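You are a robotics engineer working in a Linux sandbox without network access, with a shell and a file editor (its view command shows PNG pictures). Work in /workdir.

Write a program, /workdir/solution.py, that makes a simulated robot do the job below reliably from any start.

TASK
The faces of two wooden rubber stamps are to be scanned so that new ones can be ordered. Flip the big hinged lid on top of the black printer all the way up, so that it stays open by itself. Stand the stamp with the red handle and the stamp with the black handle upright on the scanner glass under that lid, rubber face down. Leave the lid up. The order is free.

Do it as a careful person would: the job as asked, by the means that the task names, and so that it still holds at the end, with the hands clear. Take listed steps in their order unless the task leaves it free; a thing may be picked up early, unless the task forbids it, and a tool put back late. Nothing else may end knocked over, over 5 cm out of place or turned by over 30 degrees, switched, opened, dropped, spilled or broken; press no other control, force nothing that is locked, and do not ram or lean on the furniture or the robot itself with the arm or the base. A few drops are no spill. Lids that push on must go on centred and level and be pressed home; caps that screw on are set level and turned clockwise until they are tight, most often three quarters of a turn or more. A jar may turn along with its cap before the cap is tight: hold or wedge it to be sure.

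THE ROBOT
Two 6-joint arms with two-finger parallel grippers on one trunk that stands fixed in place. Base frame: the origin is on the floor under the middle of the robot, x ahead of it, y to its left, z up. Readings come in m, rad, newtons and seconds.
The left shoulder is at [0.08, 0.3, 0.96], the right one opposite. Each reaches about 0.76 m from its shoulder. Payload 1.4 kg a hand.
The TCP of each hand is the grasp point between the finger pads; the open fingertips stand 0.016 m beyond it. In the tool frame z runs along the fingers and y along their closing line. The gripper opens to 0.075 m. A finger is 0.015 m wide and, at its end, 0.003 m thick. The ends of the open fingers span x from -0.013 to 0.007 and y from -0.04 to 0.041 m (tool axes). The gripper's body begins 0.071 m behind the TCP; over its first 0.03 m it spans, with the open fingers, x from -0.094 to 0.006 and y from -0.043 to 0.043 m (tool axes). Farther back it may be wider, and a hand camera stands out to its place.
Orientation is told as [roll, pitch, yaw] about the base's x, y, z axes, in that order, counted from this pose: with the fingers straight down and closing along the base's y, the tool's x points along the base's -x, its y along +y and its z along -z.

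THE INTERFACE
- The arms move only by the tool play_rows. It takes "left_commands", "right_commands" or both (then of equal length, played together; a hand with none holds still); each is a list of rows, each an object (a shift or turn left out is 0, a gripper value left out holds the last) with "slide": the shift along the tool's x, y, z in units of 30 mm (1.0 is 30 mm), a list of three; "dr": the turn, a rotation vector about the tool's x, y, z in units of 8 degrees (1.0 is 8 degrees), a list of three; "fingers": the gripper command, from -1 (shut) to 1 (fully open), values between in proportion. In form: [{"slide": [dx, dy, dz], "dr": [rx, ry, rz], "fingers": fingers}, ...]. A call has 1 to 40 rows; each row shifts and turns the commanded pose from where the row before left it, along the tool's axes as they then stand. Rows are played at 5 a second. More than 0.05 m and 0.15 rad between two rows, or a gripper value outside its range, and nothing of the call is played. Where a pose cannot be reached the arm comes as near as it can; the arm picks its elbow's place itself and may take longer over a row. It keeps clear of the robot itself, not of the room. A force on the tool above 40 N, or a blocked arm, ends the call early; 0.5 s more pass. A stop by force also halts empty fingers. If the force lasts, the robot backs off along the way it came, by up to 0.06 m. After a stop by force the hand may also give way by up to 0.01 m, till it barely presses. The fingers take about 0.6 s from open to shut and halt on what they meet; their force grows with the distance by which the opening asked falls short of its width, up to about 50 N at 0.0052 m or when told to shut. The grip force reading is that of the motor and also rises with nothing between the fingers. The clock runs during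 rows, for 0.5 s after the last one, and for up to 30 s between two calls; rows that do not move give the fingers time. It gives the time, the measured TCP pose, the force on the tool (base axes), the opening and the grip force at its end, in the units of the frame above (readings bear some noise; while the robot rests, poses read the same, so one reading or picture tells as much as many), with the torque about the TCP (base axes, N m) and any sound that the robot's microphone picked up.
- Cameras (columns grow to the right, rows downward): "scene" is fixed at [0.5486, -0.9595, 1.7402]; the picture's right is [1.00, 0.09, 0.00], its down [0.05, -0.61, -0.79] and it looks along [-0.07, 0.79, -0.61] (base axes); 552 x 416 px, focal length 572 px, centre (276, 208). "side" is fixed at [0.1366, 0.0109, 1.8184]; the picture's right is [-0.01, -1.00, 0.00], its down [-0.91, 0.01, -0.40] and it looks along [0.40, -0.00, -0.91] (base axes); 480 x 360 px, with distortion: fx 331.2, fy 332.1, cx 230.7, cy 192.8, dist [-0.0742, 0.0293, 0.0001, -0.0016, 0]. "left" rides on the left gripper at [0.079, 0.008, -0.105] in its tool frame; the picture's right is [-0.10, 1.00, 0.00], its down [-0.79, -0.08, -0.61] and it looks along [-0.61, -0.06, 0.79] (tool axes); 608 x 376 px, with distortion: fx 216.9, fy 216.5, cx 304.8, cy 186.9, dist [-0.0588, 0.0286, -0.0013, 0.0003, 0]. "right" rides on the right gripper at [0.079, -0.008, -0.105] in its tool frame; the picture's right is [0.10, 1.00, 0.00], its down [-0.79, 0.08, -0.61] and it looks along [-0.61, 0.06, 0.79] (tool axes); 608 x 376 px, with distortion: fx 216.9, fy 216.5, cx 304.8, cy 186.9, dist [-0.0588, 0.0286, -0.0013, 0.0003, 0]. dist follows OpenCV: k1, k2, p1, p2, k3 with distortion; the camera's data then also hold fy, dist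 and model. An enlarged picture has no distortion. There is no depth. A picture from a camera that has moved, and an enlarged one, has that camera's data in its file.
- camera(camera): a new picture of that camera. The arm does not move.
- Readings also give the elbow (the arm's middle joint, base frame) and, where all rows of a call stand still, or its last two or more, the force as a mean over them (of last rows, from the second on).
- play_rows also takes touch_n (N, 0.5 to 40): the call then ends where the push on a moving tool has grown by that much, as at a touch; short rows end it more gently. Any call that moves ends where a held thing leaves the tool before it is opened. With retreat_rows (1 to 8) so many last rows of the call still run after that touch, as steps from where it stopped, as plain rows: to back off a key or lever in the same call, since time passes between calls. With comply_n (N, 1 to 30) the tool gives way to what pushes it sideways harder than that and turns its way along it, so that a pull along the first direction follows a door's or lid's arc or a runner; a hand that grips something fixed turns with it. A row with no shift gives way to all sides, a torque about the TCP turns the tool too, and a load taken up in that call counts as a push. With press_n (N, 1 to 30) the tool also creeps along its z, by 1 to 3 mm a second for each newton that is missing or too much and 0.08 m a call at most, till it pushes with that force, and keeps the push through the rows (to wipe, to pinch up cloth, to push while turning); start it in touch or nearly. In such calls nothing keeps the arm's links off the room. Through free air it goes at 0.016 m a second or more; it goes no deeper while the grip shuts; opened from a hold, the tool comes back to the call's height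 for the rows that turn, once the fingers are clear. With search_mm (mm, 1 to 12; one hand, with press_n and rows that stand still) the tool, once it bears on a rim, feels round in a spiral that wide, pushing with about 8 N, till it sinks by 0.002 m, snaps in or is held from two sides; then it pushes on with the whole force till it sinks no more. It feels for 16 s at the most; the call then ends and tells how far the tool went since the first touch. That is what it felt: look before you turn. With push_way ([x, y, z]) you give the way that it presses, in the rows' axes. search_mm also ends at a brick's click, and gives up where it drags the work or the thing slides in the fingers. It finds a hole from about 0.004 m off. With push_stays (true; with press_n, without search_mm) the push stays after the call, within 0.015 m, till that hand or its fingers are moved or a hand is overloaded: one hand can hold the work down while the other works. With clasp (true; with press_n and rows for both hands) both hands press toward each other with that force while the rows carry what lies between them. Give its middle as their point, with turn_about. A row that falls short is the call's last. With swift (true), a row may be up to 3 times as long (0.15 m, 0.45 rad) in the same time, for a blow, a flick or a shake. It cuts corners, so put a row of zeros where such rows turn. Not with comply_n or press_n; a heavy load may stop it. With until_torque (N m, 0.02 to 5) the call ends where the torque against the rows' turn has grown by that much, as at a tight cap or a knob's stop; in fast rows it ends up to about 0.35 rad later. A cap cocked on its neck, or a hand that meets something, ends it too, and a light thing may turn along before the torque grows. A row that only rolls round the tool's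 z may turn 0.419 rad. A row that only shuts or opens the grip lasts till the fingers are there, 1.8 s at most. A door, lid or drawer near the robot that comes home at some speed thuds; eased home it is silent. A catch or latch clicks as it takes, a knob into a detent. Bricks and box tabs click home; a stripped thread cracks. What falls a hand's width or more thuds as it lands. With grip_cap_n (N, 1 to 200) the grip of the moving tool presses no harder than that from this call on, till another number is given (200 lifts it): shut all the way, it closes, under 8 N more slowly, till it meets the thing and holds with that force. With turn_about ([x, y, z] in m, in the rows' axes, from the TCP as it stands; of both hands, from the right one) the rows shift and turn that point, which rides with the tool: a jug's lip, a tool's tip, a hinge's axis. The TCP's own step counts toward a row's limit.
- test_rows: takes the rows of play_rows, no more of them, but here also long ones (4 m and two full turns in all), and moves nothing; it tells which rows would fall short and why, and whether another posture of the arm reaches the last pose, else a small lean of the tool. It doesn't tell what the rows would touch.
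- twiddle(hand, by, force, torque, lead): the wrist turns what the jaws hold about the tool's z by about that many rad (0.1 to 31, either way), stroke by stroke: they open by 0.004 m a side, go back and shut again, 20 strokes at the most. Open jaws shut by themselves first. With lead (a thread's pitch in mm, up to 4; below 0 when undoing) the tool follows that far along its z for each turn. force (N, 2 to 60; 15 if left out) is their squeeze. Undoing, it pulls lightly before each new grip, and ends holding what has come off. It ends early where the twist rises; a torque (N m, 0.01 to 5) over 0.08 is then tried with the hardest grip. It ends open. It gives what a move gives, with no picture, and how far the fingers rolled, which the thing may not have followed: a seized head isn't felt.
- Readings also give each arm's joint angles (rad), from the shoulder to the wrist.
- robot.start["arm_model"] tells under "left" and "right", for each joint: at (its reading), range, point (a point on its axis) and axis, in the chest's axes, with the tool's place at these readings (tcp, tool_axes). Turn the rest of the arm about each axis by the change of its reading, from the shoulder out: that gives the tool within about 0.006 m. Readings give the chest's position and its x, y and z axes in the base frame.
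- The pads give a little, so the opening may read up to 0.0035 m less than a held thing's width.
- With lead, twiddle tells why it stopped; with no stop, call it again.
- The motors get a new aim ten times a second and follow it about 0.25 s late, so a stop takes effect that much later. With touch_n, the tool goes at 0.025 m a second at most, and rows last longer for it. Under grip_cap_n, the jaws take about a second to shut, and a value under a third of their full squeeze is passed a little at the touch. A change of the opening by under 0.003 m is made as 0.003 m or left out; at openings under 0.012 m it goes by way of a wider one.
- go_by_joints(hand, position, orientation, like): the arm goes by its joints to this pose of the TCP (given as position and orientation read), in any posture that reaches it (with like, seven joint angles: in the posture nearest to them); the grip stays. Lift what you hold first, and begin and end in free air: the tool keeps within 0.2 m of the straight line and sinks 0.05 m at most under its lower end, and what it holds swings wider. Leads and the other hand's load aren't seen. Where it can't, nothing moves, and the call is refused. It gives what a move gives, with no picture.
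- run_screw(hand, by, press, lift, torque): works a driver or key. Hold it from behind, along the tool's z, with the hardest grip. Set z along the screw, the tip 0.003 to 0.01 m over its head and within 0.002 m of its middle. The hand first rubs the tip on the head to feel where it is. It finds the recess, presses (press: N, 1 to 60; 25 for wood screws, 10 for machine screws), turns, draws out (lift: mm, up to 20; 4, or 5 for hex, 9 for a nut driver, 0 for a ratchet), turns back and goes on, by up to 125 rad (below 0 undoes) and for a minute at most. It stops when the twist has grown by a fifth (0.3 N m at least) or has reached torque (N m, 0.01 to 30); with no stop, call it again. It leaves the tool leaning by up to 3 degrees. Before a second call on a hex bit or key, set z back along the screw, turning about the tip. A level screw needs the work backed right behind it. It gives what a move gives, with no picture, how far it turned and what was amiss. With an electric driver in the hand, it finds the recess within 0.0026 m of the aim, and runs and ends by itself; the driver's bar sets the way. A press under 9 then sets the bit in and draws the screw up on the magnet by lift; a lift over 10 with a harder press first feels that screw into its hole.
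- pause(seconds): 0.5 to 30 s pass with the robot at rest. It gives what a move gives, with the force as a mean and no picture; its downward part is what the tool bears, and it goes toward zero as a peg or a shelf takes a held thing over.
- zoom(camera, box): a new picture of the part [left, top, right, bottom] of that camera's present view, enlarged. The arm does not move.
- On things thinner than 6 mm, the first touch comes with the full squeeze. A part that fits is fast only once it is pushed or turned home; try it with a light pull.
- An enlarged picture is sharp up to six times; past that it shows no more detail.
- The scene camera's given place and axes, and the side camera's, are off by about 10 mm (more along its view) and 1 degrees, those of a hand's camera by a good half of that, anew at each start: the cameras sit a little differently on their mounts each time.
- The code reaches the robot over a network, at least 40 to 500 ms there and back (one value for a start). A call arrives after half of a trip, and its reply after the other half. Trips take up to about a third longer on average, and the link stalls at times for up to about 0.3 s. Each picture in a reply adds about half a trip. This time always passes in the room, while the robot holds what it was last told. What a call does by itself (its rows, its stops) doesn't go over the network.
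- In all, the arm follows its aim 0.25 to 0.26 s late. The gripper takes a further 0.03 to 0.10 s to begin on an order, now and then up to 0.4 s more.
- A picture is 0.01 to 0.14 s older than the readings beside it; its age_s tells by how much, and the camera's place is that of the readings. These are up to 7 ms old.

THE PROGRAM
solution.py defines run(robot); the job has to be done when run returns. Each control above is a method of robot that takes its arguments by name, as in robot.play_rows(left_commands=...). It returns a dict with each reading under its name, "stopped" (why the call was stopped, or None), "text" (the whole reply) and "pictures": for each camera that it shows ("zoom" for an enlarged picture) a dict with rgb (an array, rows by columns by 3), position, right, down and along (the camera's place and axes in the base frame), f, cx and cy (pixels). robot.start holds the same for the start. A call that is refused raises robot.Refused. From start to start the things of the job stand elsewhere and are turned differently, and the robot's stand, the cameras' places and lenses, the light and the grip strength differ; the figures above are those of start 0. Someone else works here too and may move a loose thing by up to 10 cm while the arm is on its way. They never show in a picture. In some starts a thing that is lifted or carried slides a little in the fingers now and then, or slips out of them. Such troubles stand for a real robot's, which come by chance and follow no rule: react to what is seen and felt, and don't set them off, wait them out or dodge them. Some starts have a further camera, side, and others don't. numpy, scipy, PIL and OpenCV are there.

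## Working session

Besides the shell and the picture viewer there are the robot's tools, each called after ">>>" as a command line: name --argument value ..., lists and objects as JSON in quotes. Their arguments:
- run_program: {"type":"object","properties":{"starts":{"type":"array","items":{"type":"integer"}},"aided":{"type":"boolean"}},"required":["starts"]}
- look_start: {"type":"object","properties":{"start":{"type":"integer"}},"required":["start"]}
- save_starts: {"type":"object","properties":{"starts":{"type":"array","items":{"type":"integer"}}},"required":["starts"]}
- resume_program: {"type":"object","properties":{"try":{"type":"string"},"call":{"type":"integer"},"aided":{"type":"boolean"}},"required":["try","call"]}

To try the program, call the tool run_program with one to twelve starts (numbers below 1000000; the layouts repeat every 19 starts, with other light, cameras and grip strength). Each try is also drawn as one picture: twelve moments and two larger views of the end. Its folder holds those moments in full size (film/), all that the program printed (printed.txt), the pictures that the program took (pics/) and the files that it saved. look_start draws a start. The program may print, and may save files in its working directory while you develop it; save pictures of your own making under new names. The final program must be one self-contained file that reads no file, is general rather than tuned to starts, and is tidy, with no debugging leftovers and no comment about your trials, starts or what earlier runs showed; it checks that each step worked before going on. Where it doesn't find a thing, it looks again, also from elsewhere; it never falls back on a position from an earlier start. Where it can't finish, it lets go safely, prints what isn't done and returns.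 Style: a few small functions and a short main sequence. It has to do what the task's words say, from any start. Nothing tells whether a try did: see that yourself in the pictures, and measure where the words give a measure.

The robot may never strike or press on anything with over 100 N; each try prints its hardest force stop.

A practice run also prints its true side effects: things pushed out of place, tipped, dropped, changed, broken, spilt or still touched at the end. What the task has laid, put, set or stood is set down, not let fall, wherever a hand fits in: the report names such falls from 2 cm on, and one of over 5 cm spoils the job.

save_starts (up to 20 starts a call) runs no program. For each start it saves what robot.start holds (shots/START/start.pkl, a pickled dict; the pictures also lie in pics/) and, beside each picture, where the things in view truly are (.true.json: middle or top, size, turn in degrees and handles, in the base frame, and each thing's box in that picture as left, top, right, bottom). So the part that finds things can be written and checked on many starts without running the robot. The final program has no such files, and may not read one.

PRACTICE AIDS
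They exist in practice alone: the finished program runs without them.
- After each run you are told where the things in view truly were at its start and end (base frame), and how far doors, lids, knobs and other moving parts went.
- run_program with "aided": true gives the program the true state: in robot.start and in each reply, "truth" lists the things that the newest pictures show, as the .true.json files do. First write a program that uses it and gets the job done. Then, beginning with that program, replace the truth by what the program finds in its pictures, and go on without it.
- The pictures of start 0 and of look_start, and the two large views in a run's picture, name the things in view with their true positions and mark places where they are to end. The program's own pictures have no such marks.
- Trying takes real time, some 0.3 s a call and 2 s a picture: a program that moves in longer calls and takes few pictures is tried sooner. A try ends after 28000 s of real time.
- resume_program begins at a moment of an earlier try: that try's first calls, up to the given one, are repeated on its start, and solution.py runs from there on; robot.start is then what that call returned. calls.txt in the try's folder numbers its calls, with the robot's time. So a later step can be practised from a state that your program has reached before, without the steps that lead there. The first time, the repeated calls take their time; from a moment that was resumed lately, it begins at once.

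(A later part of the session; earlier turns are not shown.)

>>> run_program --starts '[5018,5020,5024,5037,5039,5043,5028,5030]'

```text
start 5018: the program ran to its end; ended at 203 s after 156 calls; force stops 0; side effects: none; picture: runs/065_start5018/film.png
truly, at the start (base frame, m): scanner lid middle [0.714, -0.12, 0.855], turned to -0.0 degrees (shut 0.0, open 88.0); paid stamp middle [0.41, 0.15, 0.754], turned 158.0 degrees; scanner glass top [0.713, -0.12, 0.842], turned -90.0 degrees; true copy stamp middle [0.592, 0.072, 0.754], turned -146.0 degrees; printer power key middle [0.611, -0.304, 0.864], slid to -0.0 (shut 0.0, open 0.002); printer copy key middle [0.637, -0.304, 0.864], slid to -0.0 (shut 0.0, open 0.002); paper slip middle [0.474, -0.145, 0.72], its own corners [[0.465, -0.195, 0.72], [0.524, -0.13, 0.72], [0.484, -0.094, 0.72], [0.425, -0.159, 0.72]], 100% lying open; printer output flap middle [0.585, -0.152, 0.787], turned to 0.0 degrees (shut 0.0, open 88.0); printer test page key middle [0.663, -0.304, 0.864], slid to -0.0 (shut 0.0, open 0.002); handwritten note middle [0.595, -0.454, 0.75], its own corners [[0.502, -0.502, 0.75], [0.676, -0.521, 0.75], [0.688, -0.406, 0.75], [0.514, -0.388, 0.75]], 100% lying open; printer head cleaning key middle [0.689, -0.304, 0.864], slid to -0.0 (shut 0.0, open 0.002); paper cassette middle [0.659, -0.152, 0.734], slid to 0.0 (shut 0.0, open 0.165); wad of copy paper middle [0.673, -0.152, 0.733], turned -90.0 degrees; usb lead middle [0.594, -0.593, 0.768]; power strip switch middle [0.717, -0.481, 0.783], turned to 12.0 degrees (shut -12.0, open 12.0); printer middle [0.731, -0.152, 0.794], turned -90.0 degrees
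truly, at the end (base frame, m): scanner lid middle [0.83, -0.119, 0.987], turned to 88.0 degrees (shut 0.0, open 88.0); paid stamp middle [0.701, -0.04, 0.876], turned 176.0 degrees; scanner glass top [0.716, -0.122, 0.842], turned -89.0 degrees; true copy stamp middle [0.661, -0.093, 0.876], turned -157.0 degrees; printer power key middle [0.617, -0.307, 0.864], slid to -0.0 (shut 0.0, open 0.002); printer copy key middle [0.643, -0.307, 0.864], slid to -0.0 (shut 0.0, open 0.002); printer test page key middle [0.669, -0.306, 0.864], slid to -0.0 (shut 0.0, open 0.002); printer output flap middle [0.589, -0.156, 0.787], turned to 0.0 degrees (shut 0.0, open 88.0); paper slip middle [0.474, -0.145, 0.72], its own corners [[0.465, -0.195, 0.72], [0.524, -0.13, 0.72], [0.484, -0.094, 0.72], [0.425, -0.159, 0.72]], 100% lying open; printer head cleaning key middle [0.695, -0.306, 0.864], slid to -0.0 (shut 0.0, open 0.002); handwritten note middle [0.595, -0.454, 0.75], its own corners [[0.502, -0.502, 0.75], [0.676, -0.521, 0.75], [0.688, -0.406, 0.75], [0.514, -0.388, 0.75]], 100% lying open; usb lead middle [0.594, -0.593, 0.768]; paper cassette middle [0.663, -0.155, 0.734], slid to 0.0 (shut 0.0, open 0.165); power strip switch middle [0.717, -0.481, 0.783], turned to 12.0 degrees (shut -12.0, open 12.0); wad of copy paper middle [0.676, -0.154, 0.733], turned -89.0 degrees; calculator zero key middle [0.511, -0.687, 0.781], slid to -0.0 (shut 0.0, open 0.002)
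truly, parts that move: scanner lid turns from 0 (shut) to 88 (open) degrees: -0 at the start, -0 to 88 on the way, 88 at the end; printer power key slides from 0 (shut) to 2 (open) mm: -0 at the start, -0 to -0 on the way, -0 at the end; printer copy key slides from 0 (shut) to 2 (open) mm: -0 at the start, -0 to -0 on the way, -0 at the end; printer output flap turns from 0 (shut) to 88 (open) degrees: 0 at the start, 0 to 0 on the way, 0 at the end; printer test page key slides from 0 (shut) to 2 (open) mm: -0 at the start, -0 to -0 on the way, -0 at the end; printer head cleaning key slides from 0 (shut) to 2 (open) mm: -0 at the start, -0 to -0 on the way, -0 at the end; paper cassette slides from 0 (shut) to 165 (open) mm: 0 at the start, 0 to 0 on the way, 0 at the end; power strip switch turns from -12 (shut) to 12 (open) degrees: 12 at the start, 12 to 12 on the way, 12 at the end

start 5020: the program ran to its end; ended at 218 s after 148 calls; force stops 0; side effects: none; picture: runs/065_start5020/film.png
truly, at the start (base frame, m): scanner lid middle [0.714, -0.12, 0.855], turned to -0.0 degrees (shut 0.0, open 88.0); paid stamp middle [0.44, 0.084, 0.754], turned 40.0 degrees; scanner glass top [0.713, -0.12, 0.842], turned -90.0 degrees; true copy stamp middle [0.475, 0.162, 0.754], turned -30.0 degrees; printer power key middle [0.611, -0.304, 0.864], slid to -0.0 (shut 0.0, open 0.002); printer copy key middle [0.637, -0.304, 0.864], slid to -0.0 (shut 0.0, open 0.002); paper slip middle [0.474, -0.145, 0.72], its own corners [[0.465, -0.195, 0.72], [0.524, -0.13, 0.72], [0.484, -0.094, 0.72], [0.425, -0.159, 0.72]], 100% lying open; printer output flap middle [0.585, -0.152, 0.787], turned to 0.0 degrees (shut 0.0, open 88.0); printer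 test page key middle [0.663, -0.304, 0.864], slid to -0.0 (shut 0.0, open 0.002); handwritten note middle [0.595, -0.454, 0.75], its own corners [[0.502, -0.502, 0.75], [0.676, -0.521, 0.75], [0.688, -0.406, 0.75], [0.514, -0.388, 0.75]], 100% lying open; printer head cleaning key middle [0.689, -0.304, 0.864], slid to -0.0 (shut 0.0, open 0.002); paper cassette middle [0.659, -0.152, 0.734], slid to 0.0 (shut 0.0, open 0.165); wad of copy paper middle [0.673, -0.152, 0.733], turned -90.0 degrees; usb lead middle [0.594, -0.593, 0.768]; power strip switch middle [0.717, -0.481, 0.783], turned to 12.0 degrees (shut -12.0, open 12.0); printer middle [0.731, -0.152, 0.794], turned -90.0 degrees
truly, at the end (base frame, m): scanner lid middle [0.833, -0.12, 0.987], turned to 88.0 degrees (shut 0.0, open 88.0); paid stamp middle [0.704, -0.043, 0.876], turned 42.0 degrees; scanner glass top [0.718, -0.123, 0.842], turned -89.0 degrees; true copy stamp middle [0.665, -0.096, 0.876], turned -44.0 degrees; printer power key middle [0.62, -0.309, 0.864], slid to -0.0 (shut 0.0, open 0.002); printer copy key middle [0.646, -0.309, 0.864], slid to -0.0 (shut 0.0, open 0.002); printer test page key middle [0.672, -0.308, 0.864], slid to -0.0 (shut 0.0, open 0.002); paper slip middle [0.474, -0.145, 0.72], its own corners [[0.465, -0.195, 0.72], [0.524, -0.13, 0.72], [0.484, -0.094, 0.72], [0.425, -0.159, 0.72]], 100% lying open; printer output flap middle [0.591, -0.158, 0.787], turned to 0.0 degrees (shut 0.0, open 88.0); printer head cleaning key middle [0.698, -0.307, 0.864], slid to -0.0 (shut 0.0, open 0.002); handwritten note middle [0.595, -0.454, 0.75], its own corners [[0.502, -0.502, 0.75], [0.676, -0.52, 0.75], [0.688, -0.406, 0.75], [0.514, -0.388, 0.75]], 100% lying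 open; usb lead middle [0.594, -0.593, 0.768]; paper cassette middle [0.665, -0.156, 0.734], slid to 0.0 (shut 0.0, open 0.165); power strip switch middle [0.717, -0.476, 0.783], turned to 12.0 degrees (shut -12.0, open 12.0); wad of copy paper middle [0.679, -0.156, 0.733], turned -89.0 degrees; calculator zero key middle [0.511, -0.687, 0.781], slid to -0.0 (shut 0.0, open 0.002)
truly, parts that move: scanner lid turns from 0 (shut) to 88 (open) degrees: -0 at the start, -0 to 88 on the way, 88 at the end; printer power key slides from 0 (shut) to 2 (open) mm: -0 at the start, -0 to -0 on the way, -0 at the end; printer copy key slides from 0 (shut) to 2 (open) mm: -0 at the start, -0 to -0 on the way, -0 at the end; printer output flap turns from 0 (shut) to 88 (open) degrees: 0 at the start, 0 to 0 on the way, 0 at the end; printer test page key slides from 0 (shut) to 2 (open) mm: -0 at the start, -0 to -0 on the way, -0 at the end; printer head cleaning key slides from 0 (shut) to 2 (open) mm: -0 at the start, -0 to -0 on the way, -0 at the end; paper cassette slides from 0 (shut) to 165 (open) mm: 0 at the start, 0 to 0 on the way, 0 at the end; power strip switch turns from -12 (shut) to 12 (open) degrees: 12 at the start, 12 to 12 on the way, 12 at the end

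start 5024: the program ran to its end; ended at 212 s after 156 calls; force stops 0; side effects: none; picture: runs/065_start5024/film.png
truly, at the start (base frame, m): scanner lid middle [0.714, -0.12, 0.855], turned to -0.0 degrees (shut 0.0, open 88.0); paid stamp middle [0.433, 0.215, 0.754], turned 44.0 degrees; scanner glass top [0.713, -0.12, 0.842], turned -90.0 degrees; true copy stamp middle [0.533, 0.302, 0.754], turned 100.0 degrees; printer power key middle [0.611, -0.304, 0.864], slid to -0.0 (shut 0.0, open 0.002); paper slip middle [0.474, -0.145, 0.72], its own corners [[0.465, -0.195, 0.72], [0.524, -0.13, 0.72], [0.484, -0.094, 0.72], [0.425, -0.159, 0.72]], 100% lying open; printer copy key middle [0.637, -0.304, 0.864], slid to -0.0 (shut 0.0, open 0.002); printer output flap middle [0.585, -0.152, 0.787], turned to 0.0 degrees (shut 0.0, open 88.0); printer test page key middle [0.663, -0.304, 0.864], slid to -0.0 (shut 0.0, open 0.002); handwritten note middle [0.595, -0.454, 0.75], its own corners [[0.502, -0.502, 0.75], [0.676, -0.521, 0.75], [0.688, -0.406, 0.75], [0.514, -0.388, 0.75]], 100% lying open; printer head cleaning key middle [0.689, -0.304, 0.864], slid to -0.0 (shut 0.0, open 0.002); paper cassette middle [0.659, -0.152, 0.734], slid to 0.0 (shut 0.0, open 0.165); wad of copy paper middle [0.673, -0.152, 0.733], turned -90.0 degrees; usb lead middle [0.594, -0.593, 0.768]; power strip switch middle [0.717, -0.481, 0.783], turned to 12.0 degrees (shut -12.0, open 12.0); printer middle [0.731, -0.152, 0.794], turned -90.0 degrees
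truly, at the end (base frame, m): scanner lid middle [0.833, -0.119, 0.987], turned to 88.0 degrees (shut 0.0, open 88.0); paid stamp middle [0.702, -0.037, 0.876], turned 16.0 degrees; scanner glass top [0.719, -0.121, 0.842], turned -89.0 degrees; true copy stamp middle [0.666, -0.096, 0.876], turned 67.0 degrees; printer power key middle [0.619, -0.306, 0.864], slid to -0.0 (shut 0.0, open 0.002); printer copy key middle [0.645, -0.306, 0.864], slid to -0.0 (shut 0.0, open 0.002); printer test page key middle [0.671, -0.306, 0.864], slid to -0.0 (shut 0.0, open 0.002); paper slip middle [0.474, -0.145, 0.72], its own corners [[0.465, -0.195, 0.72], [0.524, -0.13, 0.72], [0.484, -0.094, 0.72], [0.425, -0.159, 0.72]], 100% lying open; printer output flap middle [0.592, -0.154, 0.787], turned to 0.0 degrees (shut 0.0, open 88.0); printer head cleaning key middle [0.697, -0.305, 0.864], slid to -0.0 (shut 0.0, open 0.002); handwritten note middle [0.595, -0.454, 0.75], its own corners [[0.502, -0.502, 0.75], [0.676, -0.521, 0.75], [0.688, -0.406, 0.75], [0.514, -0.388, 0.75]], 100% lying open; usb lead middle [0.594, -0.593, 0.768]; paper cassette middle [0.665, -0.154, 0.734], slid to 0.0 (shut 0.0, open 0.165); power strip switch middle [0.717, -0.481, 0.783], turned to 12.0 degrees (shut -12.0, open 12.0); wad of copy paper middle [0.679, -0.154, 0.733], turned -89.0 degrees; calculator zero key middle [0.511, -0.687, 0.781], slid to -0.0 (shut 0.0, open 0.002)
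truly, parts that move: scanner lid turns from 0 (shut) to 88 (open) degrees: -0 at the start, -0 to 88 on the way, 88 at the end; printer power key slides from 0 (shut) to 2 (open) mm: -0 at the start, -0 to -0 on the way, -0 at the end; printer copy key slides from 0 (shut) to 2 (open) mm: -0 at the start, -0 to -0 on the way, -0 at the end; printer output flap turns from 0 (shut) to 88 (open) degrees: 0 at the start, 0 to 0 on the way, 0 at the end; printer test page key slides from 0 (shut) to 2 (open) mm: -0 at the start, -0 to -0 on the way, -0 at the end; printer head cleaning key slides from 0 (shut) to 2 (open) mm: -0 at the start, -0 to -0 on the way, -0 at the end; paper cassette slides from 0 (shut) to 165 (open) mm: 0 at the start, 0 to 0 on the way, 0 at the end; power strip switch turns from -12 (shut) to 12 (open) degrees: 12 at the start, 12 to 12 on the way, 12 at the end

start 5037: the program ran to its end; ended at 209 s after 157 calls; force stops 0; side effects: none; picture: runs/065_start5037/film.png
truly, at the start (base frame, m): scanner lid middle [0.714, -0.12, 0.855], turned to -0.0 degrees (shut 0.0, open 88.0); paid stamp middle [0.41, 0.15, 0.754], turned 158.0 degrees; scanner glass top [0.713, -0.12, 0.842], turned -90.0 degrees; true copy stamp middle [0.592, 0.072, 0.754], turned -146.0 degrees; printer power key middle [0.611, -0.304, 0.864], slid to -0.0 (shut 0.0, open 0.002); paper slip middle [0.474, -0.145, 0.72], its own corners [[0.465, -0.195, 0.72], [0.524, -0.13, 0.72], [0.484, -0.094, 0.72], [0.425, -0.159, 0.72]], 100% lying open; printer copy key middle [0.637, -0.304, 0.864], slid to -0.0 (shut 0.0, open 0.002); printer output flap middle [0.585, -0.152, 0.787], turned to 0.0 degrees (shut 0.0, open 88.0); printer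 test page key middle [0.663, -0.304, 0.864], slid to -0.0 (shut 0.0, open 0.002); handwritten note middle [0.595, -0.454, 0.75], its own corners [[0.502, -0.502, 0.75], [0.676, -0.521, 0.75], [0.688, -0.406, 0.75], [0.514, -0.388, 0.75]], 100% lying open; printer head cleaning key middle [0.689, -0.304, 0.864], slid to -0.0 (shut 0.0, open 0.002); paper cassette middle [0.659, -0.152, 0.734], slid to 0.0 (shut 0.0, open 0.165); wad of copy paper middle [0.673, -0.152, 0.733], turned -90.0 degrees; usb lead middle [0.594, -0.593, 0.768]; power strip switch middle [0.717, -0.481, 0.783], turned to 12.0 degrees (shut -12.0, open 12.0); printer middle [0.731, -0.152, 0.794], turned -90.0 degrees
truly, at the end (base frame, m): scanner lid middle [0.829, -0.119, 0.987], turned to 88.0 degrees (shut 0.0, open 88.0); paid stamp middle [0.704, -0.042, 0.876], turned 128.0 degrees; scanner glass top [0.714, -0.12, 0.842], turned -90.0 degrees; true copy stamp middle [0.664, -0.095, 0.876], turned -168.0 degrees; printer power key middle [0.613, -0.305, 0.864], slid to -0.0 (shut 0.0, open 0.002); printer copy key middle [0.639, -0.304, 0.864], slid to -0.0 (shut 0.0, open 0.002); printer test page key middle [0.665, -0.304, 0.864], slid to -0.0 (shut 0.0, open 0.002); printer head cleaning key middle [0.691, -0.304, 0.864], slid to -0.0 (shut 0.0, open 0.002); printer output flap middle [0.587, -0.153, 0.787], turned to 0.0 degrees (shut 0.0, open 88.0); paper slip middle [0.474, -0.145, 0.72], its own corners [[0.465, -0.195, 0.72], [0.524, -0.13, 0.72], [0.484, -0.094, 0.72], [0.425, -0.159, 0.72]], 100% lying open; handwritten note middle [0.595, -0.454, 0.75], its own corners [[0.502, -0.502, 0.75], [0.676, -0.521, 0.75], [0.688, -0.406, 0.75], [0.514, -0.388, 0.75]], 100%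 lying open; usb lead middle [0.594, -0.593, 0.768]; paper cassette middle [0.66, -0.152, 0.734], slid to 0.0 (shut 0.0, open 0.165); wad of copy paper middle [0.674, -0.152, 0.733], turned -90.0 degrees; power strip switch middle [0.717, -0.481, 0.783], turned to 12.0 degrees (shut -12.0, open 12.0); calculator zero key middle [0.511, -0.687, 0.781], slid to -0.0 (shut 0.0, open 0.002)
truly, parts that move: scanner lid turns from 0 (shut) to 88 (open) degrees: -0 at the start, -0 to 88 on the way, 88 at the end; printer power key slides from 0 (shut) to 2 (open) mm: -0 at the start, -0 to -0 on the way, -0 at the end; printer copy key slides from 0 (shut) to 2 (open) mm: -0 at the start, -0 to -0 on the way, -0 at the end; printer output flap turns from 0 (shut) to 88 (open) degrees: 0 at the start, 0 to 0 on the way, 0 at the end; printer test page key slides from 0 (shut) to 2 (open) mm: -0 at the start, -0 to -0 on the way, -0 at the end; printer head cleaning key slides from 0 (shut) to 2 (open) mm: -0 at the start, -0 to -0 on the way, -0 at the end; paper cassette slides from 0 (shut) to 165 (open) mm: 0 at the start, 0 to 0 on the way, 0 at the end; power strip switch turns from -12 (shut) to 12 (open) degrees: 12 at the start, 12 to 12 on the way, 12 at the end

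start 5039: the program ran to its end; ended at 208 s after 146 calls; force stops 0; side effects: none; picture: runs/065_start5039/film.png
truly, at the start (base frame, m): scanner lid middle [0.714, -0.12, 0.855], turned to -0.0 degrees (shut 0.0, open 88.0); paid stamp middle [0.44, 0.084, 0.754], turned 40.0 degrees; scanner glass top [0.713, -0.12, 0.842], turned -90.0 degrees; true copy stamp middle [0.475, 0.162, 0.754], turned -30.0 degrees; printer power key middle [0.611, -0.304, 0.864], slid to -0.0 (shut 0.0, open 0.002); printer copy key middle [0.637, -0.304, 0.864], slid to -0.0 (shut 0.0, open 0.002); paper slip middle [0.474, -0.145, 0.72], its own corners [[0.465, -0.195, 0.72], [0.524, -0.13, 0.72], [0.484, -0.094, 0.72], [0.425, -0.159, 0.72]], 100% lying open; printer output flap middle [0.585, -0.152, 0.787], turned to 0.0 degrees (shut 0.0, open 88.0); printer test page key middle [0.663, -0.304, 0.864], slid to -0.0 (shut 0.0, open 0.002); handwritten note middle [0.595, -0.454, 0.75], its own corners [[0.502, -0.502, 0.75], [0.676, -0.521, 0.75], [0.688, -0.406, 0.75], [0.514, -0.388, 0.75]], 100% lying open; printer head cleaning key middle [0.689, -0.304, 0.864], slid to -0.0 (shut 0.0, open 0.002); paper cassette middle [0.659, -0.152, 0.734], slid to 0.0 (shut 0.0, open 0.165); wad of copy paper middle [0.673, -0.152, 0.733], turned -90.0 degrees; usb lead middle [0.594, -0.593, 0.768]; power strip switch middle [0.717, -0.481, 0.783], turned to 12.0 degrees (shut -12.0, open 12.0); printer middle [0.731, -0.152, 0.794], turned -90.0 degrees
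truly, at the end (base frame, m): scanner lid middle [0.832, -0.119, 0.987], turned to 88.0 degrees (shut 0.0, open 88.0); paid stamp middle [0.703, -0.043, 0.876], turned 43.0 degrees; scanner glass top [0.717, -0.121, 0.842], turned -89.0 degrees; true copy stamp middle [0.668, -0.098, 0.876], turned -45.0 degrees; printer power key middle [0.617, -0.307, 0.864], slid to -0.0 (shut 0.0, open 0.002); printer copy key middle [0.643, -0.306, 0.864], slid to -0.0 (shut 0.0, open 0.002); printer test page key middle [0.669, -0.306, 0.864], slid to -0.0 (shut 0.0, open 0.002); paper slip middle [0.474, -0.145, 0.72], its own corners [[0.465, -0.195, 0.72], [0.524, -0.13, 0.72], [0.484, -0.094, 0.72], [0.425, -0.159, 0.72]], 100% lying open; printer output flap middle [0.59, -0.155, 0.787], turned to 0.0 degrees (shut 0.0, open 88.0); printer head cleaning key middle [0.695, -0.306, 0.864], slid to -0.0 (shut 0.0, open 0.002); handwritten note middle [0.595, -0.454, 0.75], its own corners [[0.502, -0.502, 0.75], [0.676, -0.521, 0.75], [0.688, -0.406, 0.75], [0.514, -0.388, 0.75]], 100% lying open; usb lead middle [0.594, -0.593, 0.768]; paper cassette middle [0.664, -0.154, 0.734], slid to 0.0 (shut 0.0, open 0.165); power strip switch middle [0.717, -0.481, 0.783], turned to 12.0 degrees (shut -12.0, open 12.0); wad of copy paper middle [0.677, -0.154, 0.733], turned -89.0 degrees; calculator zero key middle [0.511, -0.687, 0.781], slid to -0.0 (shut 0.0, open 0.002)
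truly, parts that move: scanner lid turns from 0 (shut) to 88 (open) degrees: -0 at the start, -0 to 88 on the way, 88 at the end; printer power key slides from 0 (shut) to 2 (open) mm: -0 at the start, -0 to -0 on the way, -0 at the end; printer copy key slides from 0 (shut) to 2 (open) mm: -0 at the start, -0 to -0 on the way, -0 at the end; printer output flap turns from 0 (shut) to 88 (open) degrees: 0 at the start, 0 to 0 on the way, 0 at the end; printer test page key slides from 0 (shut) to 2 (open) mm: -0 at the start, -0 to -0 on the way, -0 at the end; printer head cleaning key slides from 0 (shut) to 2 (open) mm: -0 at the start, -0 to -0 on the way, -0 at the end; paper cassette slides from 0 (shut) to 165 (open) mm: 0 at the start, 0 to 0 on the way, 0 at the end; power strip switch turns from -12 (shut) to 12 (open) degrees: 12 at the start, 12 to 12 on the way, 12 at the end

start 5043: the program ran to its end; ended at 229 s after 153 calls; force stops 0; side effects: none; picture: runs/065_start5043/film.png
truly, at the start (base frame, m): scanner lid middle [0.714, -0.12, 0.855], turned to -0.0 degrees (shut 0.0, open 88.0); paid stamp middle [0.433, 0.215, 0.754], turned 44.0 degrees; scanner glass top [0.713, -0.12, 0.842], turned -90.0 degrees; true copy stamp middle [0.533, 0.302, 0.754], turned 100.0 degrees; printer power key middle [0.611, -0.304, 0.864], slid to -0.0 (shut 0.0, open 0.002); paper slip middle [0.474, -0.145, 0.72], its own corners [[0.465, -0.195, 0.72], [0.524, -0.13, 0.72], [0.484, -0.094, 0.72], [0.425, -0.159, 0.72]], 100% lying open; printer copy key middle [0.637, -0.304, 0.864], slid to -0.0 (shut 0.0, open 0.002); printer output flap middle [0.585, -0.152, 0.787], turned to 0.0 degrees (shut 0.0, open 88.0); printer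 test page key middle [0.663, -0.304, 0.864], slid to -0.0 (shut 0.0, open 0.002); handwritten note middle [0.595, -0.454, 0.75], its own corners [[0.502, -0.502, 0.75], [0.676, -0.521, 0.75], [0.688, -0.406, 0.75], [0.514, -0.388, 0.75]], 100% lying open; printer head cleaning key middle [0.689, -0.304, 0.864], slid to -0.0 (shut 0.0, open 0.002); paper cassette middle [0.659, -0.152, 0.734], slid to 0.0 (shut 0.0, open 0.165); wad of copy paper middle [0.673, -0.152, 0.733], turned -90.0 degrees; usb lead middle [0.594, -0.593, 0.768]; power strip switch middle [0.717, -0.481, 0.783], turned to 12.0 degrees (shut -12.0, open 12.0); printer middle [0.731, -0.152, 0.794], turned -90.0 degrees
truly, at the end (base frame, m): scanner lid middle [0.837, -0.119, 0.987], turned to 88.0 degrees (shut 0.0, open 88.0); paid stamp middle [0.708, -0.035, 0.876], turned 17.0 degrees; scanner glass top [0.723, -0.12, 0.842], turned -90.0 degrees; true copy stamp middle [0.666, -0.094, 0.876], turned 68.0 degrees; printer power key middle [0.62, -0.303, 0.864], slid to -0.0 (shut 0.0, open 0.002); printer copy key middle [0.646, -0.303, 0.864], slid to -0.0 (shut 0.0, open 0.002); printer test page key middle [0.672, -0.303, 0.864], slid to -0.0 (shut 0.0, open 0.002); paper slip middle [0.474, -0.145, 0.72], its own corners [[0.465, -0.195, 0.72], [0.524, -0.13, 0.72], [0.484, -0.094, 0.72], [0.425, -0.159, 0.72]], 100% lying open; printer head cleaning key middle [0.698, -0.303, 0.864], slid to -0.0 (shut 0.0, open 0.002); printer output flap middle [0.595, -0.151, 0.787], turned to 0.0 degrees (shut 0.0, open 88.0); handwritten note middle [0.595, -0.454, 0.75], its own corners [[0.502, -0.502, 0.75], [0.676, -0.52, 0.75], [0.688, -0.406, 0.75], [0.514, -0.388, 0.75]], 100% lying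 open; usb lead middle [0.594, -0.593, 0.768]; paper cassette middle [0.669, -0.151, 0.734], slid to 0.0 (shut 0.0, open 0.165); power strip switch middle [0.717, -0.476, 0.783], turned to 12.0 degrees (shut -12.0, open 12.0); wad of copy paper middle [0.682, -0.151, 0.733], turned -90.0 degrees; calculator zero key middle [0.511, -0.687, 0.781], slid to -0.0 (shut 0.0, open 0.002)
truly, parts that move: scanner lid turns from 0 (shut) to 88 (open) degrees: -0 at the start, -0 to 88 on the way, 88 at the end; printer power key slides from 0 (shut) to 2 (open) mm: -0 at the start, -0 to -0 on the way, -0 at the end; printer copy key slides from 0 (shut) to 2 (open) mm: -0 at the start, -0 to -0 on the way, -0 at the end; printer output flap turns from 0 (shut) to 88 (open) degrees: 0 at the start, 0 to 0 on the way, 0 at the end; printer test page key slides from 0 (shut) to 2 (open) mm: -0 at the start, -0 to -0 on the way, -0 at the end; printer head cleaning key slides from 0 (shut) to 2 (open) mm: -0 at the start, -0 to -0 on the way, -0 at the end; paper cassette slides from 0 (shut) to 165 (open) mm: 0 at the start, 0 to 0 on the way, 0 at the end; power strip switch turns from -12 (shut) to 12 (open) degrees: 12 at the start, 12 to 12 on the way, 12 at the end

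start 5028: the program ran to its end; ended at 213 s after 139 calls; force stops 0; side effects: none; picture: runs/065_start5028/film.png
truly, at the start (base frame, m): scanner lid middle [0.614, -0.07, 0.855], turned to -0.0 degrees (shut 0.0, open 88.0); paid stamp middle [0.348, 0.164, 0.754], turned -153.0 degrees; scanner glass top [0.613, -0.07, 0.842], turned -90.0 degrees; true copy stamp middle [0.504, 0.362, 0.754], turned -147.0 degrees; printer power key middle [0.511, -0.254, 0.864], slid to -0.0 (shut 0.0, open 0.002); printer copy key middle [0.537, -0.254, 0.864], slid to -0.0 (shut 0.0, open 0.002); printer test page key middle [0.563, -0.254, 0.864], slid to -0.0 (shut 0.0, open 0.002); handwritten note middle [0.495, -0.404, 0.75], its own corners [[0.402, -0.452, 0.75], [0.576, -0.471, 0.75], [0.588, -0.356, 0.75], [0.414, -0.338, 0.75]], 100% lying open; printer head cleaning key middle [0.589, -0.254, 0.864], slid to -0.0 (shut 0.0, open 0.002); printer output flap middle [0.485, -0.102, 0.787], turned to 0.0 degrees (shut 0.0, open 88.0); paper slip middle [0.374, -0.095, 0.72], its own corners [[0.365, -0.145, 0.72], [0.424, -0.08, 0.72], [0.384, -0.044, 0.72], [0.325, -0.109, 0.72]], 100% lying open; usb lead middle [0.494, -0.543, 0.768]; paper cassette middle [0.559, -0.102, 0.734], slid to 0.0 (shut 0.0, open 0.165); wad of copy paper middle [0.573, -0.102, 0.733], turned -90.0 degrees; printer plug middle [0.661, -0.421, 0.784], turned 12.0 degrees; printer cord middle [0.68, -0.338, 0.763]
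truly, at the end (base frame, m): scanner lid middle [0.728, -0.07, 0.987], turned to 88.0 degrees (shut 0.0, open 88.0); paid stamp middle [0.615, -0.001, 0.876], turned 169.0 degrees; scanner glass top [0.613, -0.07, 0.842], turned -90.0 degrees; true copy stamp middle [0.576, -0.055, 0.876], turned 171.0 degrees; printer power key middle [0.511, -0.254, 0.864], slid to -0.0 (shut 0.0, open 0.002); printer copy key middle [0.537, -0.254, 0.864], slid to -0.0 (shut 0.0, open 0.002); printer test page key middle [0.563, -0.254, 0.864], slid to -0.0 (shut 0.0, open 0.002); printer head cleaning key middle [0.589, -0.254, 0.864], slid to -0.0 (shut 0.0, open 0.002); handwritten note middle [0.495, -0.404, 0.75], its own corners [[0.402, -0.452, 0.75], [0.576, -0.471, 0.75], [0.588, -0.356, 0.75], [0.414, -0.338, 0.75]], 100% lying open; printer output flap middle [0.486, -0.102, 0.787], turned to 0.0 degrees (shut 0.0, open 88.0); usb lead middle [0.494, -0.543, 0.768]; power strip switch middle [0.617, -0.431, 0.783], turned to 12.0 degrees (shut -12.0, open 12.0); paper slip middle [0.374, -0.095, 0.72], its own corners [[0.365, -0.145, 0.72], [0.424, -0.08, 0.72], [0.384, -0.044, 0.72], [0.325, -0.109, 0.72]], 100% lying open; printer plug middle [0.661, -0.421, 0.784], turned 12.0 degrees; power strip middle [0.661, -0.421, 0.765], turned 12.0 degrees; printer cord middle [0.68, -0.338, 0.763]
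truly, parts that move: scanner lid turns from 0 (shut) to 88 (open) degrees: -0 at the start, -0 to 88 on the way, 88 at the end; printer power key slides from 0 (shut) to 2 (open) mm: -0 at the start, -0 to -0 on the way, -0 at the end; printer copy key slides from 0 (shut) to 2 (open) mm: -0 at the start, -0 to -0 on the way, -0 at the end; printer test page key slides from 0 (shut) to 2 (open) mm: -0 at the start, -0 to -0 on the way, -0 at the end; printer head cleaning key slides from 0 (shut) to 2 (open) mm: -0 at the start, -0 to -0 on the way, -0 at the end; printer output flap turns from 0 (shut) to 88 (open) degrees: 0 at the start, 0 to 0 on the way, 0 at the end; paper cassette slides from 0 (shut) to 165 (open) mm: 0 at the start, 0 to 0 on the way, 0 at the end; ink port flap turns from 0 (shut) to 100 (open) degrees: -0 at the start, -0 to -0 on the way, -0 at the end

start 5030: the program ran to its end; ended at 226 s after 136 calls; force stops 0; side effects: none; picture: runs/065_start5030/film.png
truly, at the start (base frame, m): scanner lid middle [0.614, -0.02, 0.855], turned to -0.0 degrees (shut 0.0, open 88.0); paid stamp middle [0.391, 0.247, 0.754], turned 147.0 degrees; scanner glass top [0.613, -0.02, 0.842], turned -90.0 degrees; true copy stamp middle [0.472, 0.342, 0.754], turned -40.0 degrees; printer power key middle [0.511, -0.204, 0.864], slid to -0.0 (shut 0.0, open 0.002); printer copy key middle [0.537, -0.204, 0.864], slid to -0.0 (shut 0.0, open 0.002); handwritten note middle [0.495, -0.354, 0.75], its own corners [[0.402, -0.402, 0.75], [0.576, -0.421, 0.75], [0.588, -0.306, 0.75], [0.414, -0.288, 0.75]], 100% lying open; printer test page key middle [0.563, -0.204, 0.864], slid to -0.0 (shut 0.0, open 0.002); printer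 head cleaning key middle [0.589, -0.204, 0.864], slid to -0.0 (shut 0.0, open 0.002); usb lead middle [0.494, -0.493, 0.768]; power strip switch middle [0.617, -0.381, 0.783], turned to 12.0 degrees (shut -12.0, open 12.0); printer output flap middle [0.485, -0.052, 0.787], turned to 0.0 degrees (shut 0.0, open 88.0); printer plug middle [0.661, -0.371, 0.784], turned 12.0 degrees; power strip middle [0.661, -0.371, 0.765], turned 12.0 degrees; paper slip middle [0.374, -0.045, 0.72], its own corners [[0.365, -0.095, 0.72], [0.424, -0.03, 0.72], [0.384, 0.006, 0.72], [0.325, -0.059, 0.72]], 100% lying open; calculator zero key middle [0.411, -0.587, 0.781], slid to -0.0 (shut 0.0, open 0.002)
truly, at the end (base frame, m): scanner lid middle [0.729, -0.019, 0.987], turned to 88.0 degrees (shut 0.0, open 88.0); paid stamp middle [0.611, 0.04, 0.876], turned 156.0 degrees; scanner glass top [0.614, -0.019, 0.842], turned -90.0 degrees; true copy stamp middle [0.566, -0.015, 0.876], turned -75.0 degrees; printer power key middle [0.512, -0.203, 0.864], slid to -0.0 (shut 0.0, open 0.002); printer copy key middle [0.538, -0.203, 0.864], slid to -0.0 (shut 0.0, open 0.002); printer test page key middle [0.564, -0.203, 0.864], slid to -0.0 (shut 0.0, open 0.002); handwritten note middle [0.495, -0.354, 0.75], its own corners [[0.402, -0.402, 0.75], [0.576, -0.421, 0.75], [0.588, -0.306, 0.75], [0.414, -0.288, 0.75]], 100% lying open; printer head cleaning key middle [0.59, -0.203, 0.864], slid to -0.0 (shut 0.0, open 0.002); usb lead middle [0.494, -0.493, 0.768]; power strip switch middle [0.617, -0.381, 0.783], turned to 12.0 degrees (shut -12.0, open 12.0); calculator zero key middle [0.411, -0.587, 0.781], slid to -0.0 (shut 0.0, open 0.002); calculator point key middle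 [0.43, -0.59, 0.781], slid to -0.0 (shut 0.0, open 0.002); printer plug middle [0.661, -0.371, 0.784], turned 12.0 degrees; printer output flap middle [0.487, -0.051, 0.787], turned to 0.0 degrees (shut 0.0, open 88.0); calculator all clear key middle [0.449, -0.594, 0.781], slid to -0.0 (shut 0.0, open 0.002)
truly, parts that move: scanner lid turns from 0 (shut) to 88 (open) degrees: -0 at the start, -0 to 88 on the way, 88 at the end; printer power key slides from 0 (shut) to 2 (open) mm: -0 at the start, -0 to -0 on the way, -0 at the end; printer copy key slides from 0 (shut) to 2 (open) mm: -0 at the start, -0 to -0 on the way, -0 at the end; printer test page key slides from 0 (shut) to 2 (open) mm: -0 at the start, -0 to -0 on the way, -0 at the end; printer head cleaning key slides from 0 (shut) to 2 (open) mm: -0 at the start, -0 to -0 on the way, -0 at the end; power strip switch turns from -12 (shut) to 12 (open) degrees: 12 at the start, 12 to 12 on the way, 12 at the end; printer output flap turns from 0 (shut) to 88 (open) degrees: 0 at the start, 0 to 0 on the way, 0 at the end; calculator zero key slides from 0 (shut) to 2 (open) mm: -0 at the start, -0 to -0 on the way, -0 at the end
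```

```bash
cd /workdir && for r in runs/065_*; do echo "## $r: prise $(grep -c '^prise_lid' $r/log.txt) swing $(grep -c '^swing_lid' $r/log.txt) ease $(grep -c '^ease_home' $r/log.txt) $(grep -h '^== \(raise_lid\|prise_lid\|carry\|close_in\)' $r/log.txt | tr '\n' ' ' | sed 's/== //g') $(cat $r/printed.txt)"; grep -h "stopped\|OUT-OF\|^anchor" $r/log.txt | sed -E 's/  +/ /g; s/ w 0\.0[0-9]*//; s/\] \[[-0-9. ]*\] F/] F/' | cut -c1-170; grep '^ease_home' $r/log.txt | tail -1 | sed -E 's/  +/ /g' | cut -c1-140; done
```

```text
## runs/065_start5018: prise 12 swing 10 ease 15 prise_lid True raise_lid True close_in True carry True close_in True carry True  
anchor off [ 2.5 -1.2 -5.6] moved [-0.1 -1.7 -1.9] dt 0.8 
anchor off [ 1. -0.9 -9.4] moved [ 0.3 0.1 -0.4] dt 0.7 
ease_home:588 t104 [ 0.2443 -0.0945 0.1711] e [-4.3 3.3 9.5] [ 0. -2. 0.] F [-27. -2. 0.] j4 -0.70 w 0.0 el47 
## runs/065_start5020: prise 12 swing 10 ease 12 prise_lid True raise_lid True close_in True carry True close_in True carry True  
anchor off [ 2.3 -0.4 -5.3] moved [-0.3 -0.9 -1.8] dt 0.9 
anchor off [-1.7 -0.8 -9.5] moved [ 0.1 -0.8 -0.4] dt 0.9 
ease_home:588 t110 [ 0.2353 -0.0946 0.1669] e [-3.6 2.5 7.4] [ 0. -2. -0.] F [-23. -1. 0.] j4 -0.72 w 0.0 el51 
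## runs/065_start5024: prise 16 swing 10 ease 16 prise_lid True raise_lid True close_in True carry True close_in True carry True  
anchor off [ 2.2 -1.2 -4.2] moved [ 0.4 -0.9 -0.3] dt 0.8 
anchor off [ 1.1 -0.6 -7.5] moved [ 0. -0.8 -0.9] dt 0.8 
ease_home:588 t114 [ 0.2442 -0.0991 0.166 ] e [-3.6 1.8 13.1] [ 0. -2. -0.] F [-23. -2. 1.] j4 -0.65 w 0.0 el42 
## runs/065_start5028: prise 8 swing 10 ease 7 prise_lid True raise_lid True close_in True carry True close_in True carry True  
anchor off [ 2.3 0.6 -3.4] moved [ 0.5 -0.6 -0.3] dt 1.0 
anchor off [ 0.7 -1.1 -0.7] moved [ 0.4 -0.7 0.3] dt 1.0 
ease_home:588 t94 [ 0.2044 -0.0602 0.1726] e [-7.3 1. 4.6] [ 0. -1. 0.] F [-16. -4. 1.] j4 -1.09 w 0.0 el97 
## runs/065_start5030: prise 7 swing 10 ease 6 prise_lid True raise_lid True close_in True carry True close_in True carry True  
anchor off [ 2.2 0.7 -8. ] moved [-0.2 -1.3 -2.5] dt 1.2 
anchor off [ 1.8 -3.1 -1.6] moved [0.2 0.1 0.1] dt 1.1 
ease_home:588 t96 [ 0.2052 -0.0531 0.1817] e [-7. 3.4 4.7] [ 0. -1. 0.] F [-18. -5. 1.] j4 -1.04 w 0.0 el94 
## runs/065_start5037: prise 12 swing 10 ease 13 prise_lid True raise_lid True close_in True carry True close_in True carry True  
anchor off [ 1.6 -0.5 -5.2] moved [-0.1 -0.4 -0.4] dt 0.8 
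anchor off [-0.2 -1.5 -7.7] moved [0.9 0. 0.7] dt 0.8 
ease_home:588 t105 [ 0.2363 -0.0945 0.1646] e [-3.4 3.4 9.6] [ 0. -1. 0.] F [-25. -3. 2.] j4 -0.71 w 0.0 el50 
## runs/065_start5039: prise 11 swing 10 ease 11 prise_lid True raise_lid True close_in True carry True close_in True carry True  
anchor off [ 2.6 -1.8 -4.5] moved [ 0.1 -0.5 -1. ] dt 0.9 
anchor off [ 0.3 -0.5 -9.6] moved [-0.4 -1.1 -1.1] dt 0.9 
ease_home:588 t103 [ 0.2332 -0.0961 0.1685] e [-3.6 1.9 7.7] [ 0. -2. -0.] F [-20. -2. 1.] j4 -0.74 w 0.0 el52 
## runs/065_start5043: prise 16 swing 9 ease 17 prise_lid True raise_lid True close_in True carry True close_in True carry True  
anchor off [ 1.5 0. -4.9] moved [ 0. -0.4 -0.3] dt 0.9 
anchor off [ 0.4 -1.9 -5.7] moved [ 0. -0.3 -0.5] dt 0.9 
ease_home:588 t122 [ 0.2448 -0.0993 0.1699] e [-3.6 0.7 12.2] [ 0. -2. -0.] F [-20. -1. 1.] j4 -0.64 w 0.0 el39 
```

```bash
cd /workdir && cat > /tmp/t41.py <<'EOF'
import glob, re, numpy as np
out = []
for f in sorted(glob.glob('runs/0[2-6]*/log.txt')):
    L = [l for l in open(f) if l.startswith('ease_home') and ' lid ' in l]
    if len(L) < 4: continue
    eff, rows = [], []
    for l in L:
        m = re.search(r' e \[\s*([-0-9.]+).* F \[\s*([-0-9.]+).* lid ([-0-9.]+) piv \[([0-9.]+)', l)
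        if not m: continue
        e, F, lid, piv = map(float, m.groups())
        eff.append(-e / 2.5 - F / 12); rows.append((lid, eff[-1] - np.median(eff), piv))
    pre = [x for lid, x, _ in rows if lid < 87.3]
    out.append((max(pre, default=0), f[5:-8], sum(l >= 87.9 for l, _, _ in rows), rows[-1][0], round(1000 * (rows[-1][2] - rows[0][2]))))
print(len(out))
for o in sorted(out)[::-1][:10]: print("%.2f" % o[0], *o[1:])
print("steps at stop", np.bincount([o[2] for o in out]), "slide", np.bincount([max(o[4], 0) for o in out]))
EOF
python3 /tmp/t41.py
```

```text
53
1.08 042_start2500 0 -0.0 0
0.91 062_start4017 4 88.0 2
0.70 064_start4011 6 88.0 6
0.58 057_start4017 4 88.0 3
0.58 048_start3011 1 88.0 0
0.58 041_start62 2 88.0 0
0.57 030_start57 2 88.0 0
0.55 041_start75 0 87.6 0
0.52 030_start58 4 88.0 2
0.52 028_start58 1 88.0 0
steps at stop [ 2  6 23 11  5  1  4  1] slide [21 11 11  3  2  1  2  1  0  1]
```

```bash
cd /workdir && cat > /tmp/t42.py <<'EOF'
import glob, re, numpy as np
out = []
for f in sorted(glob.glob('runs/0[2-6]*/log.txt')):
    if '042_start2500' in f: continue
    L = [l for l in open(f) if l.startswith('ease_home') and ' lid ' in l]
    if len(L) < 4: continue
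    eff, rows = [], []
    for l in L:
        m = re.search(r' e \[\s*([-0-9.]+).* F \[\s*([-0-9.]+).* lid ([-0-9.]+) piv \[([0-9.]+)', l)
        if not m: continue
        e, F, lid, piv = map(float, m.groups())
        eff.append(-e / 2.5 - F / 12); rows.append((lid, eff[-1] - np.median(eff), np.mean(eff[-2:]) - np.median(eff), min(eff[-2:]) - np.median(eff)))
    r = np.array(rows); pre = r[r[:, 0] < 87.3]; post = r[r[:, 0] >= 87.3]
    out.append((pre[:, 1:].max(0) if len(pre) else np.zeros(3), f[5:-8], post[:, 1].round(1).tolist()))
P = np.array([o[0] for o in out]); print(np.sort(P, 0)[-5:].round(2))
for o in out:
    if len(o[2]) >= 5: print(o[1], o[2])
EOF
python3 /tmp/t42.py
```

```text
[[0.58 0.4  0.32]
 [0.58 0.41 0.37]
 [0.58 0.46 0.38]
 [0.7  0.46 0.4 ]
 [0.91 0.47 0.46]]
030_start58 [0.2, 0.2, 1.4, 0.9, 2.8]
030_start75 [-0.0, -0.2, -0.2, -1.0, -0.6, -1.5, -1.5]
041_start75 [-1.2, -1.2, -1.3, -1.5, -1.4, -1.3]
042_start75 [-0.2, -0.1, 0.3, -1.8, -1.5, -1.2, -1.0]
045_start2008 [-0.1, 0.7, 1.4, 0.9, 1.1, 1.3, 2.3]
045_start2506 [-0.1, 0.3, 0.6, 1.1, 0.1, 1.1, 0.8, -0.0]
045_start2510 [0.6, 0.5, 1.3, 1.0, 1.4, 0.4]
057_start4017 [0.7, 0.4, 0.6, 0.7, 1.6]
062_start4017 [0.5, -0.0, 0.7, -0.1, 2.6]
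064_start4011 [-0.3, 0.5, 0.5, 0.8, 0.8, 0.1]
```

>>> run_program --starts '[4011,4017]'

```text
start 4011: the program ran to its end; ended at 214 s after 150 calls; force stops 0; side effects: none; picture: runs/066_start4011/film.png
truly, at the start (base frame, m): scanner lid middle [0.714, -0.12, 0.855], turned to -0.0 degrees (shut 0.0, open 88.0); paid stamp middle [0.41, 0.15, 0.754], turned 158.0 degrees; scanner glass top [0.713, -0.12, 0.842], turned -90.0 degrees; true copy stamp middle [0.592, 0.072, 0.754], turned -146.0 degrees; printer power key middle [0.611, -0.304, 0.864], slid to -0.0 (shut 0.0, open 0.002); paper slip middle [0.474, -0.145, 0.72], its own corners [[0.465, -0.195, 0.72], [0.524, -0.13, 0.72], [0.484, -0.094, 0.72], [0.425, -0.159, 0.72]], 100% lying open; printer copy key middle [0.637, -0.304, 0.864], slid to -0.0 (shut 0.0, open 0.002); printer output flap middle [0.585, -0.152, 0.787], turned to 0.0 degrees (shut 0.0, open 88.0); printer test page key middle [0.663, -0.304, 0.864], slid to -0.0 (shut 0.0, open 0.002); handwritten note middle [0.595, -0.454, 0.75], its own corners [[0.502, -0.502, 0.75], [0.676, -0.521, 0.75], [0.688, -0.406, 0.75], [0.514, -0.388, 0.75]], 100% lying open; printer head cleaning key middle [0.689, -0.304, 0.864], slid to -0.0 (shut 0.0, open 0.002); paper cassette middle [0.659, -0.152, 0.734], slid to 0.0 (shut 0.0, open 0.165); wad of copy paper middle [0.673, -0.152, 0.733], turned -90.0 degrees; usb lead middle [0.594, -0.593, 0.768]; printer middle [0.731, -0.152, 0.794], turned -90.0 degrees; printer cord middle [0.78, -0.388, 0.763]
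truly, at the end (base frame, m): scanner lid middle [0.835, -0.12, 0.987], turned to 88.0 degrees (shut 0.0, open 88.0); paid stamp middle [0.703, -0.042, 0.876], turned 127.0 degrees; scanner glass top [0.721, -0.118, 0.842], turned -91.0 degrees; true copy stamp middle [0.666, -0.095, 0.876], turned -169.0 degrees; printer power key middle [0.616, -0.301, 0.864], slid to -0.0 (shut 0.0, open 0.002); printer copy key middle [0.642, -0.301, 0.864], slid to -0.0 (shut 0.0, open 0.002); printer test page key middle [0.668, -0.301, 0.864], slid to -0.0 (shut 0.0, open 0.002); paper slip middle [0.474, -0.145, 0.72], its own corners [[0.465, -0.195, 0.72], [0.524, -0.13, 0.72], [0.484, -0.094, 0.72], [0.425, -0.159, 0.72]], 100% lying open; printer head cleaning key middle [0.694, -0.302, 0.864], slid to -0.0 (shut 0.0, open 0.002); printer output flap middle [0.593, -0.148, 0.787], turned to 0.0 degrees (shut 0.0, open 88.0); handwritten note middle [0.595, -0.454, 0.75], its own corners [[0.502, -0.502, 0.75], [0.676, -0.521, 0.75], [0.688, -0.406, 0.75], [0.514, -0.388, 0.75]], 100% lying open; usb lead middle [0.594, -0.593, 0.768]; paper cassette middle [0.666, -0.149, 0.734], slid to 0.0 (shut 0.0, open 0.165); power strip switch middle [0.717, -0.481, 0.783], turned to 12.0 degrees (shut -12.0, open 12.0); wad of copy paper middle [0.68, -0.15, 0.733], turned -91.0 degrees; calculator zero key middle [0.511, -0.687, 0.781], slid to -0.0 (shut 0.0, open 0.002)
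truly, parts that move: scanner lid turns from 0 (shut) to 88 (open) degrees: -0 at the start, -0 to 88 on the way, 88 at the end; printer power key slides from 0 (shut) to 2 (open) mm: -0 at the start, -0 to -0 on the way, -0 at the end; printer copy key slides from 0 (shut) to 2 (open) mm: -0 at the start, -0 to -0 on the way, -0 at the end; printer output flap turns from 0 (shut) to 88 (open) degrees: 0 at the start, 0 to 0 on the way, 0 at the end; printer test page key slides from 0 (shut) to 2 (open) mm: -0 at the start, -0 to -0 on the way, -0 at the end; printer head cleaning key slides from 0 (shut) to 2 (open) mm: -0 at the start, -0 to -0 on the way, -0 at the end; paper cassette slides from 0 (shut) to 165 (open) mm: 0 at the start, 0 to 0 on the way, 0 at the end; ink port flap turns from 0 (shut) to 100 (open) degrees: -0 at the start, -0 to -0 on the way, -0 at the end

start 4017: the program ran to its end; ended at 243 s after 151 calls; force stops 0; side effects: none; picture: runs/066_start4017/film.png
truly, at the start (base frame, m): scanner lid middle [0.714, -0.12, 0.855], turned to -0.0 degrees (shut 0.0, open 88.0); paid stamp middle [0.433, 0.215, 0.754], turned 44.0 degrees; scanner glass top [0.713, -0.12, 0.842], turned -90.0 degrees; true copy stamp middle [0.533, 0.302, 0.754], turned 100.0 degrees; printer power key middle [0.611, -0.304, 0.864], slid to -0.0 (shut 0.0, open 0.002); paper slip middle [0.474, -0.145, 0.72], its own corners [[0.465, -0.195, 0.72], [0.524, -0.13, 0.72], [0.484, -0.094, 0.72], [0.425, -0.159, 0.72]], 100% lying open; printer copy key middle [0.637, -0.304, 0.864], slid to -0.0 (shut 0.0, open 0.002); printer output flap middle [0.585, -0.152, 0.787], turned to 0.0 degrees (shut 0.0, open 88.0); printer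 test page key middle [0.663, -0.304, 0.864], slid to -0.0 (shut 0.0, open 0.002); handwritten note middle [0.595, -0.454, 0.75], its own corners [[0.502, -0.502, 0.75], [0.676, -0.521, 0.75], [0.688, -0.406, 0.75], [0.514, -0.388, 0.75]], 100% lying open; printer head cleaning key middle [0.689, -0.304, 0.864], slid to -0.0 (shut 0.0, open 0.002); paper cassette middle [0.659, -0.152, 0.734], slid to 0.0 (shut 0.0, open 0.165); wad of copy paper middle [0.673, -0.152, 0.733], turned -90.0 degrees; usb lead middle [0.594, -0.593, 0.768]; power strip switch middle [0.717, -0.481, 0.783], turned to 12.0 degrees (shut -12.0, open 12.0); printer middle [0.731, -0.152, 0.794], turned -90.0 degrees
truly, at the end (base frame, m): scanner lid middle [0.837, -0.12, 0.987], turned to 88.0 degrees (shut 0.0, open 88.0); paid stamp middle [0.71, -0.042, 0.876], turned 18.0 degrees; scanner glass top [0.722, -0.121, 0.842], turned -90.0 degrees; true copy stamp middle [0.669, -0.098, 0.876], turned 66.0 degrees; printer power key middle [0.621, -0.305, 0.864], slid to -0.0 (shut 0.0, open 0.002); printer copy key middle [0.647, -0.305, 0.864], slid to -0.0 (shut 0.0, open 0.002); printer test page key middle [0.673, -0.305, 0.864], slid to -0.0 (shut 0.0, open 0.002); paper slip middle [0.474, -0.145, 0.72], its own corners [[0.465, -0.195, 0.72], [0.524, -0.13, 0.72], [0.484, -0.094, 0.72], [0.425, -0.159, 0.72]], 100% lying open; printer output flap middle [0.595, -0.153, 0.787], turned to 0.0 degrees (shut 0.0, open 88.0); printer head cleaning key middle [0.699, -0.305, 0.864], slid to -0.0 (shut 0.0, open 0.002); handwritten note middle [0.595, -0.454, 0.75], its own corners [[0.502, -0.502, 0.75], [0.676, -0.52, 0.75], [0.688, -0.406, 0.75], [0.514, -0.388, 0.75]], 100% lying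 open; usb lead middle [0.594, -0.593, 0.768]; paper cassette middle [0.669, -0.153, 0.734], slid to 0.0 (shut 0.0, open 0.165); power strip switch middle [0.717, -0.476, 0.783], turned to 12.0 degrees (shut -12.0, open 12.0); wad of copy paper middle [0.682, -0.153, 0.733], turned -90.0 degrees; calculator zero key middle [0.511, -0.687, 0.781], slid to -0.0 (shut 0.0, open 0.002)
truly, parts that move: scanner lid turns from 0 (shut) to 88 (open) degrees: -0 at the start, -0 to 88 on the way, 88 at the end; printer power key slides from 0 (shut) to 2 (open) mm: -0 at the start, -0 to -0 on the way, -0 at the end; printer copy key slides from 0 (shut) to 2 (open) mm: -0 at the start, -0 to -0 on the way, -0 at the end; printer output flap turns from 0 (shut) to 88 (open) degrees: 0 at the start, 0 to 0 on the way, 0 at the end; printer test page key slides from 0 (shut) to 2 (open) mm: -0 at the start, -0 to -0 on the way, -0 at the end; printer head cleaning key slides from 0 (shut) to 2 (open) mm: -0 at the start, -0 to -0 on the way, -0 at the end; paper cassette slides from 0 (shut) to 165 (open) mm: 0 at the start, 0 to 0 on the way, 0 at the end; power strip switch turns from -12 (shut) to 12 (open) degrees: 12 at the start, 12 to 12 on the way, 12 at the end
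```

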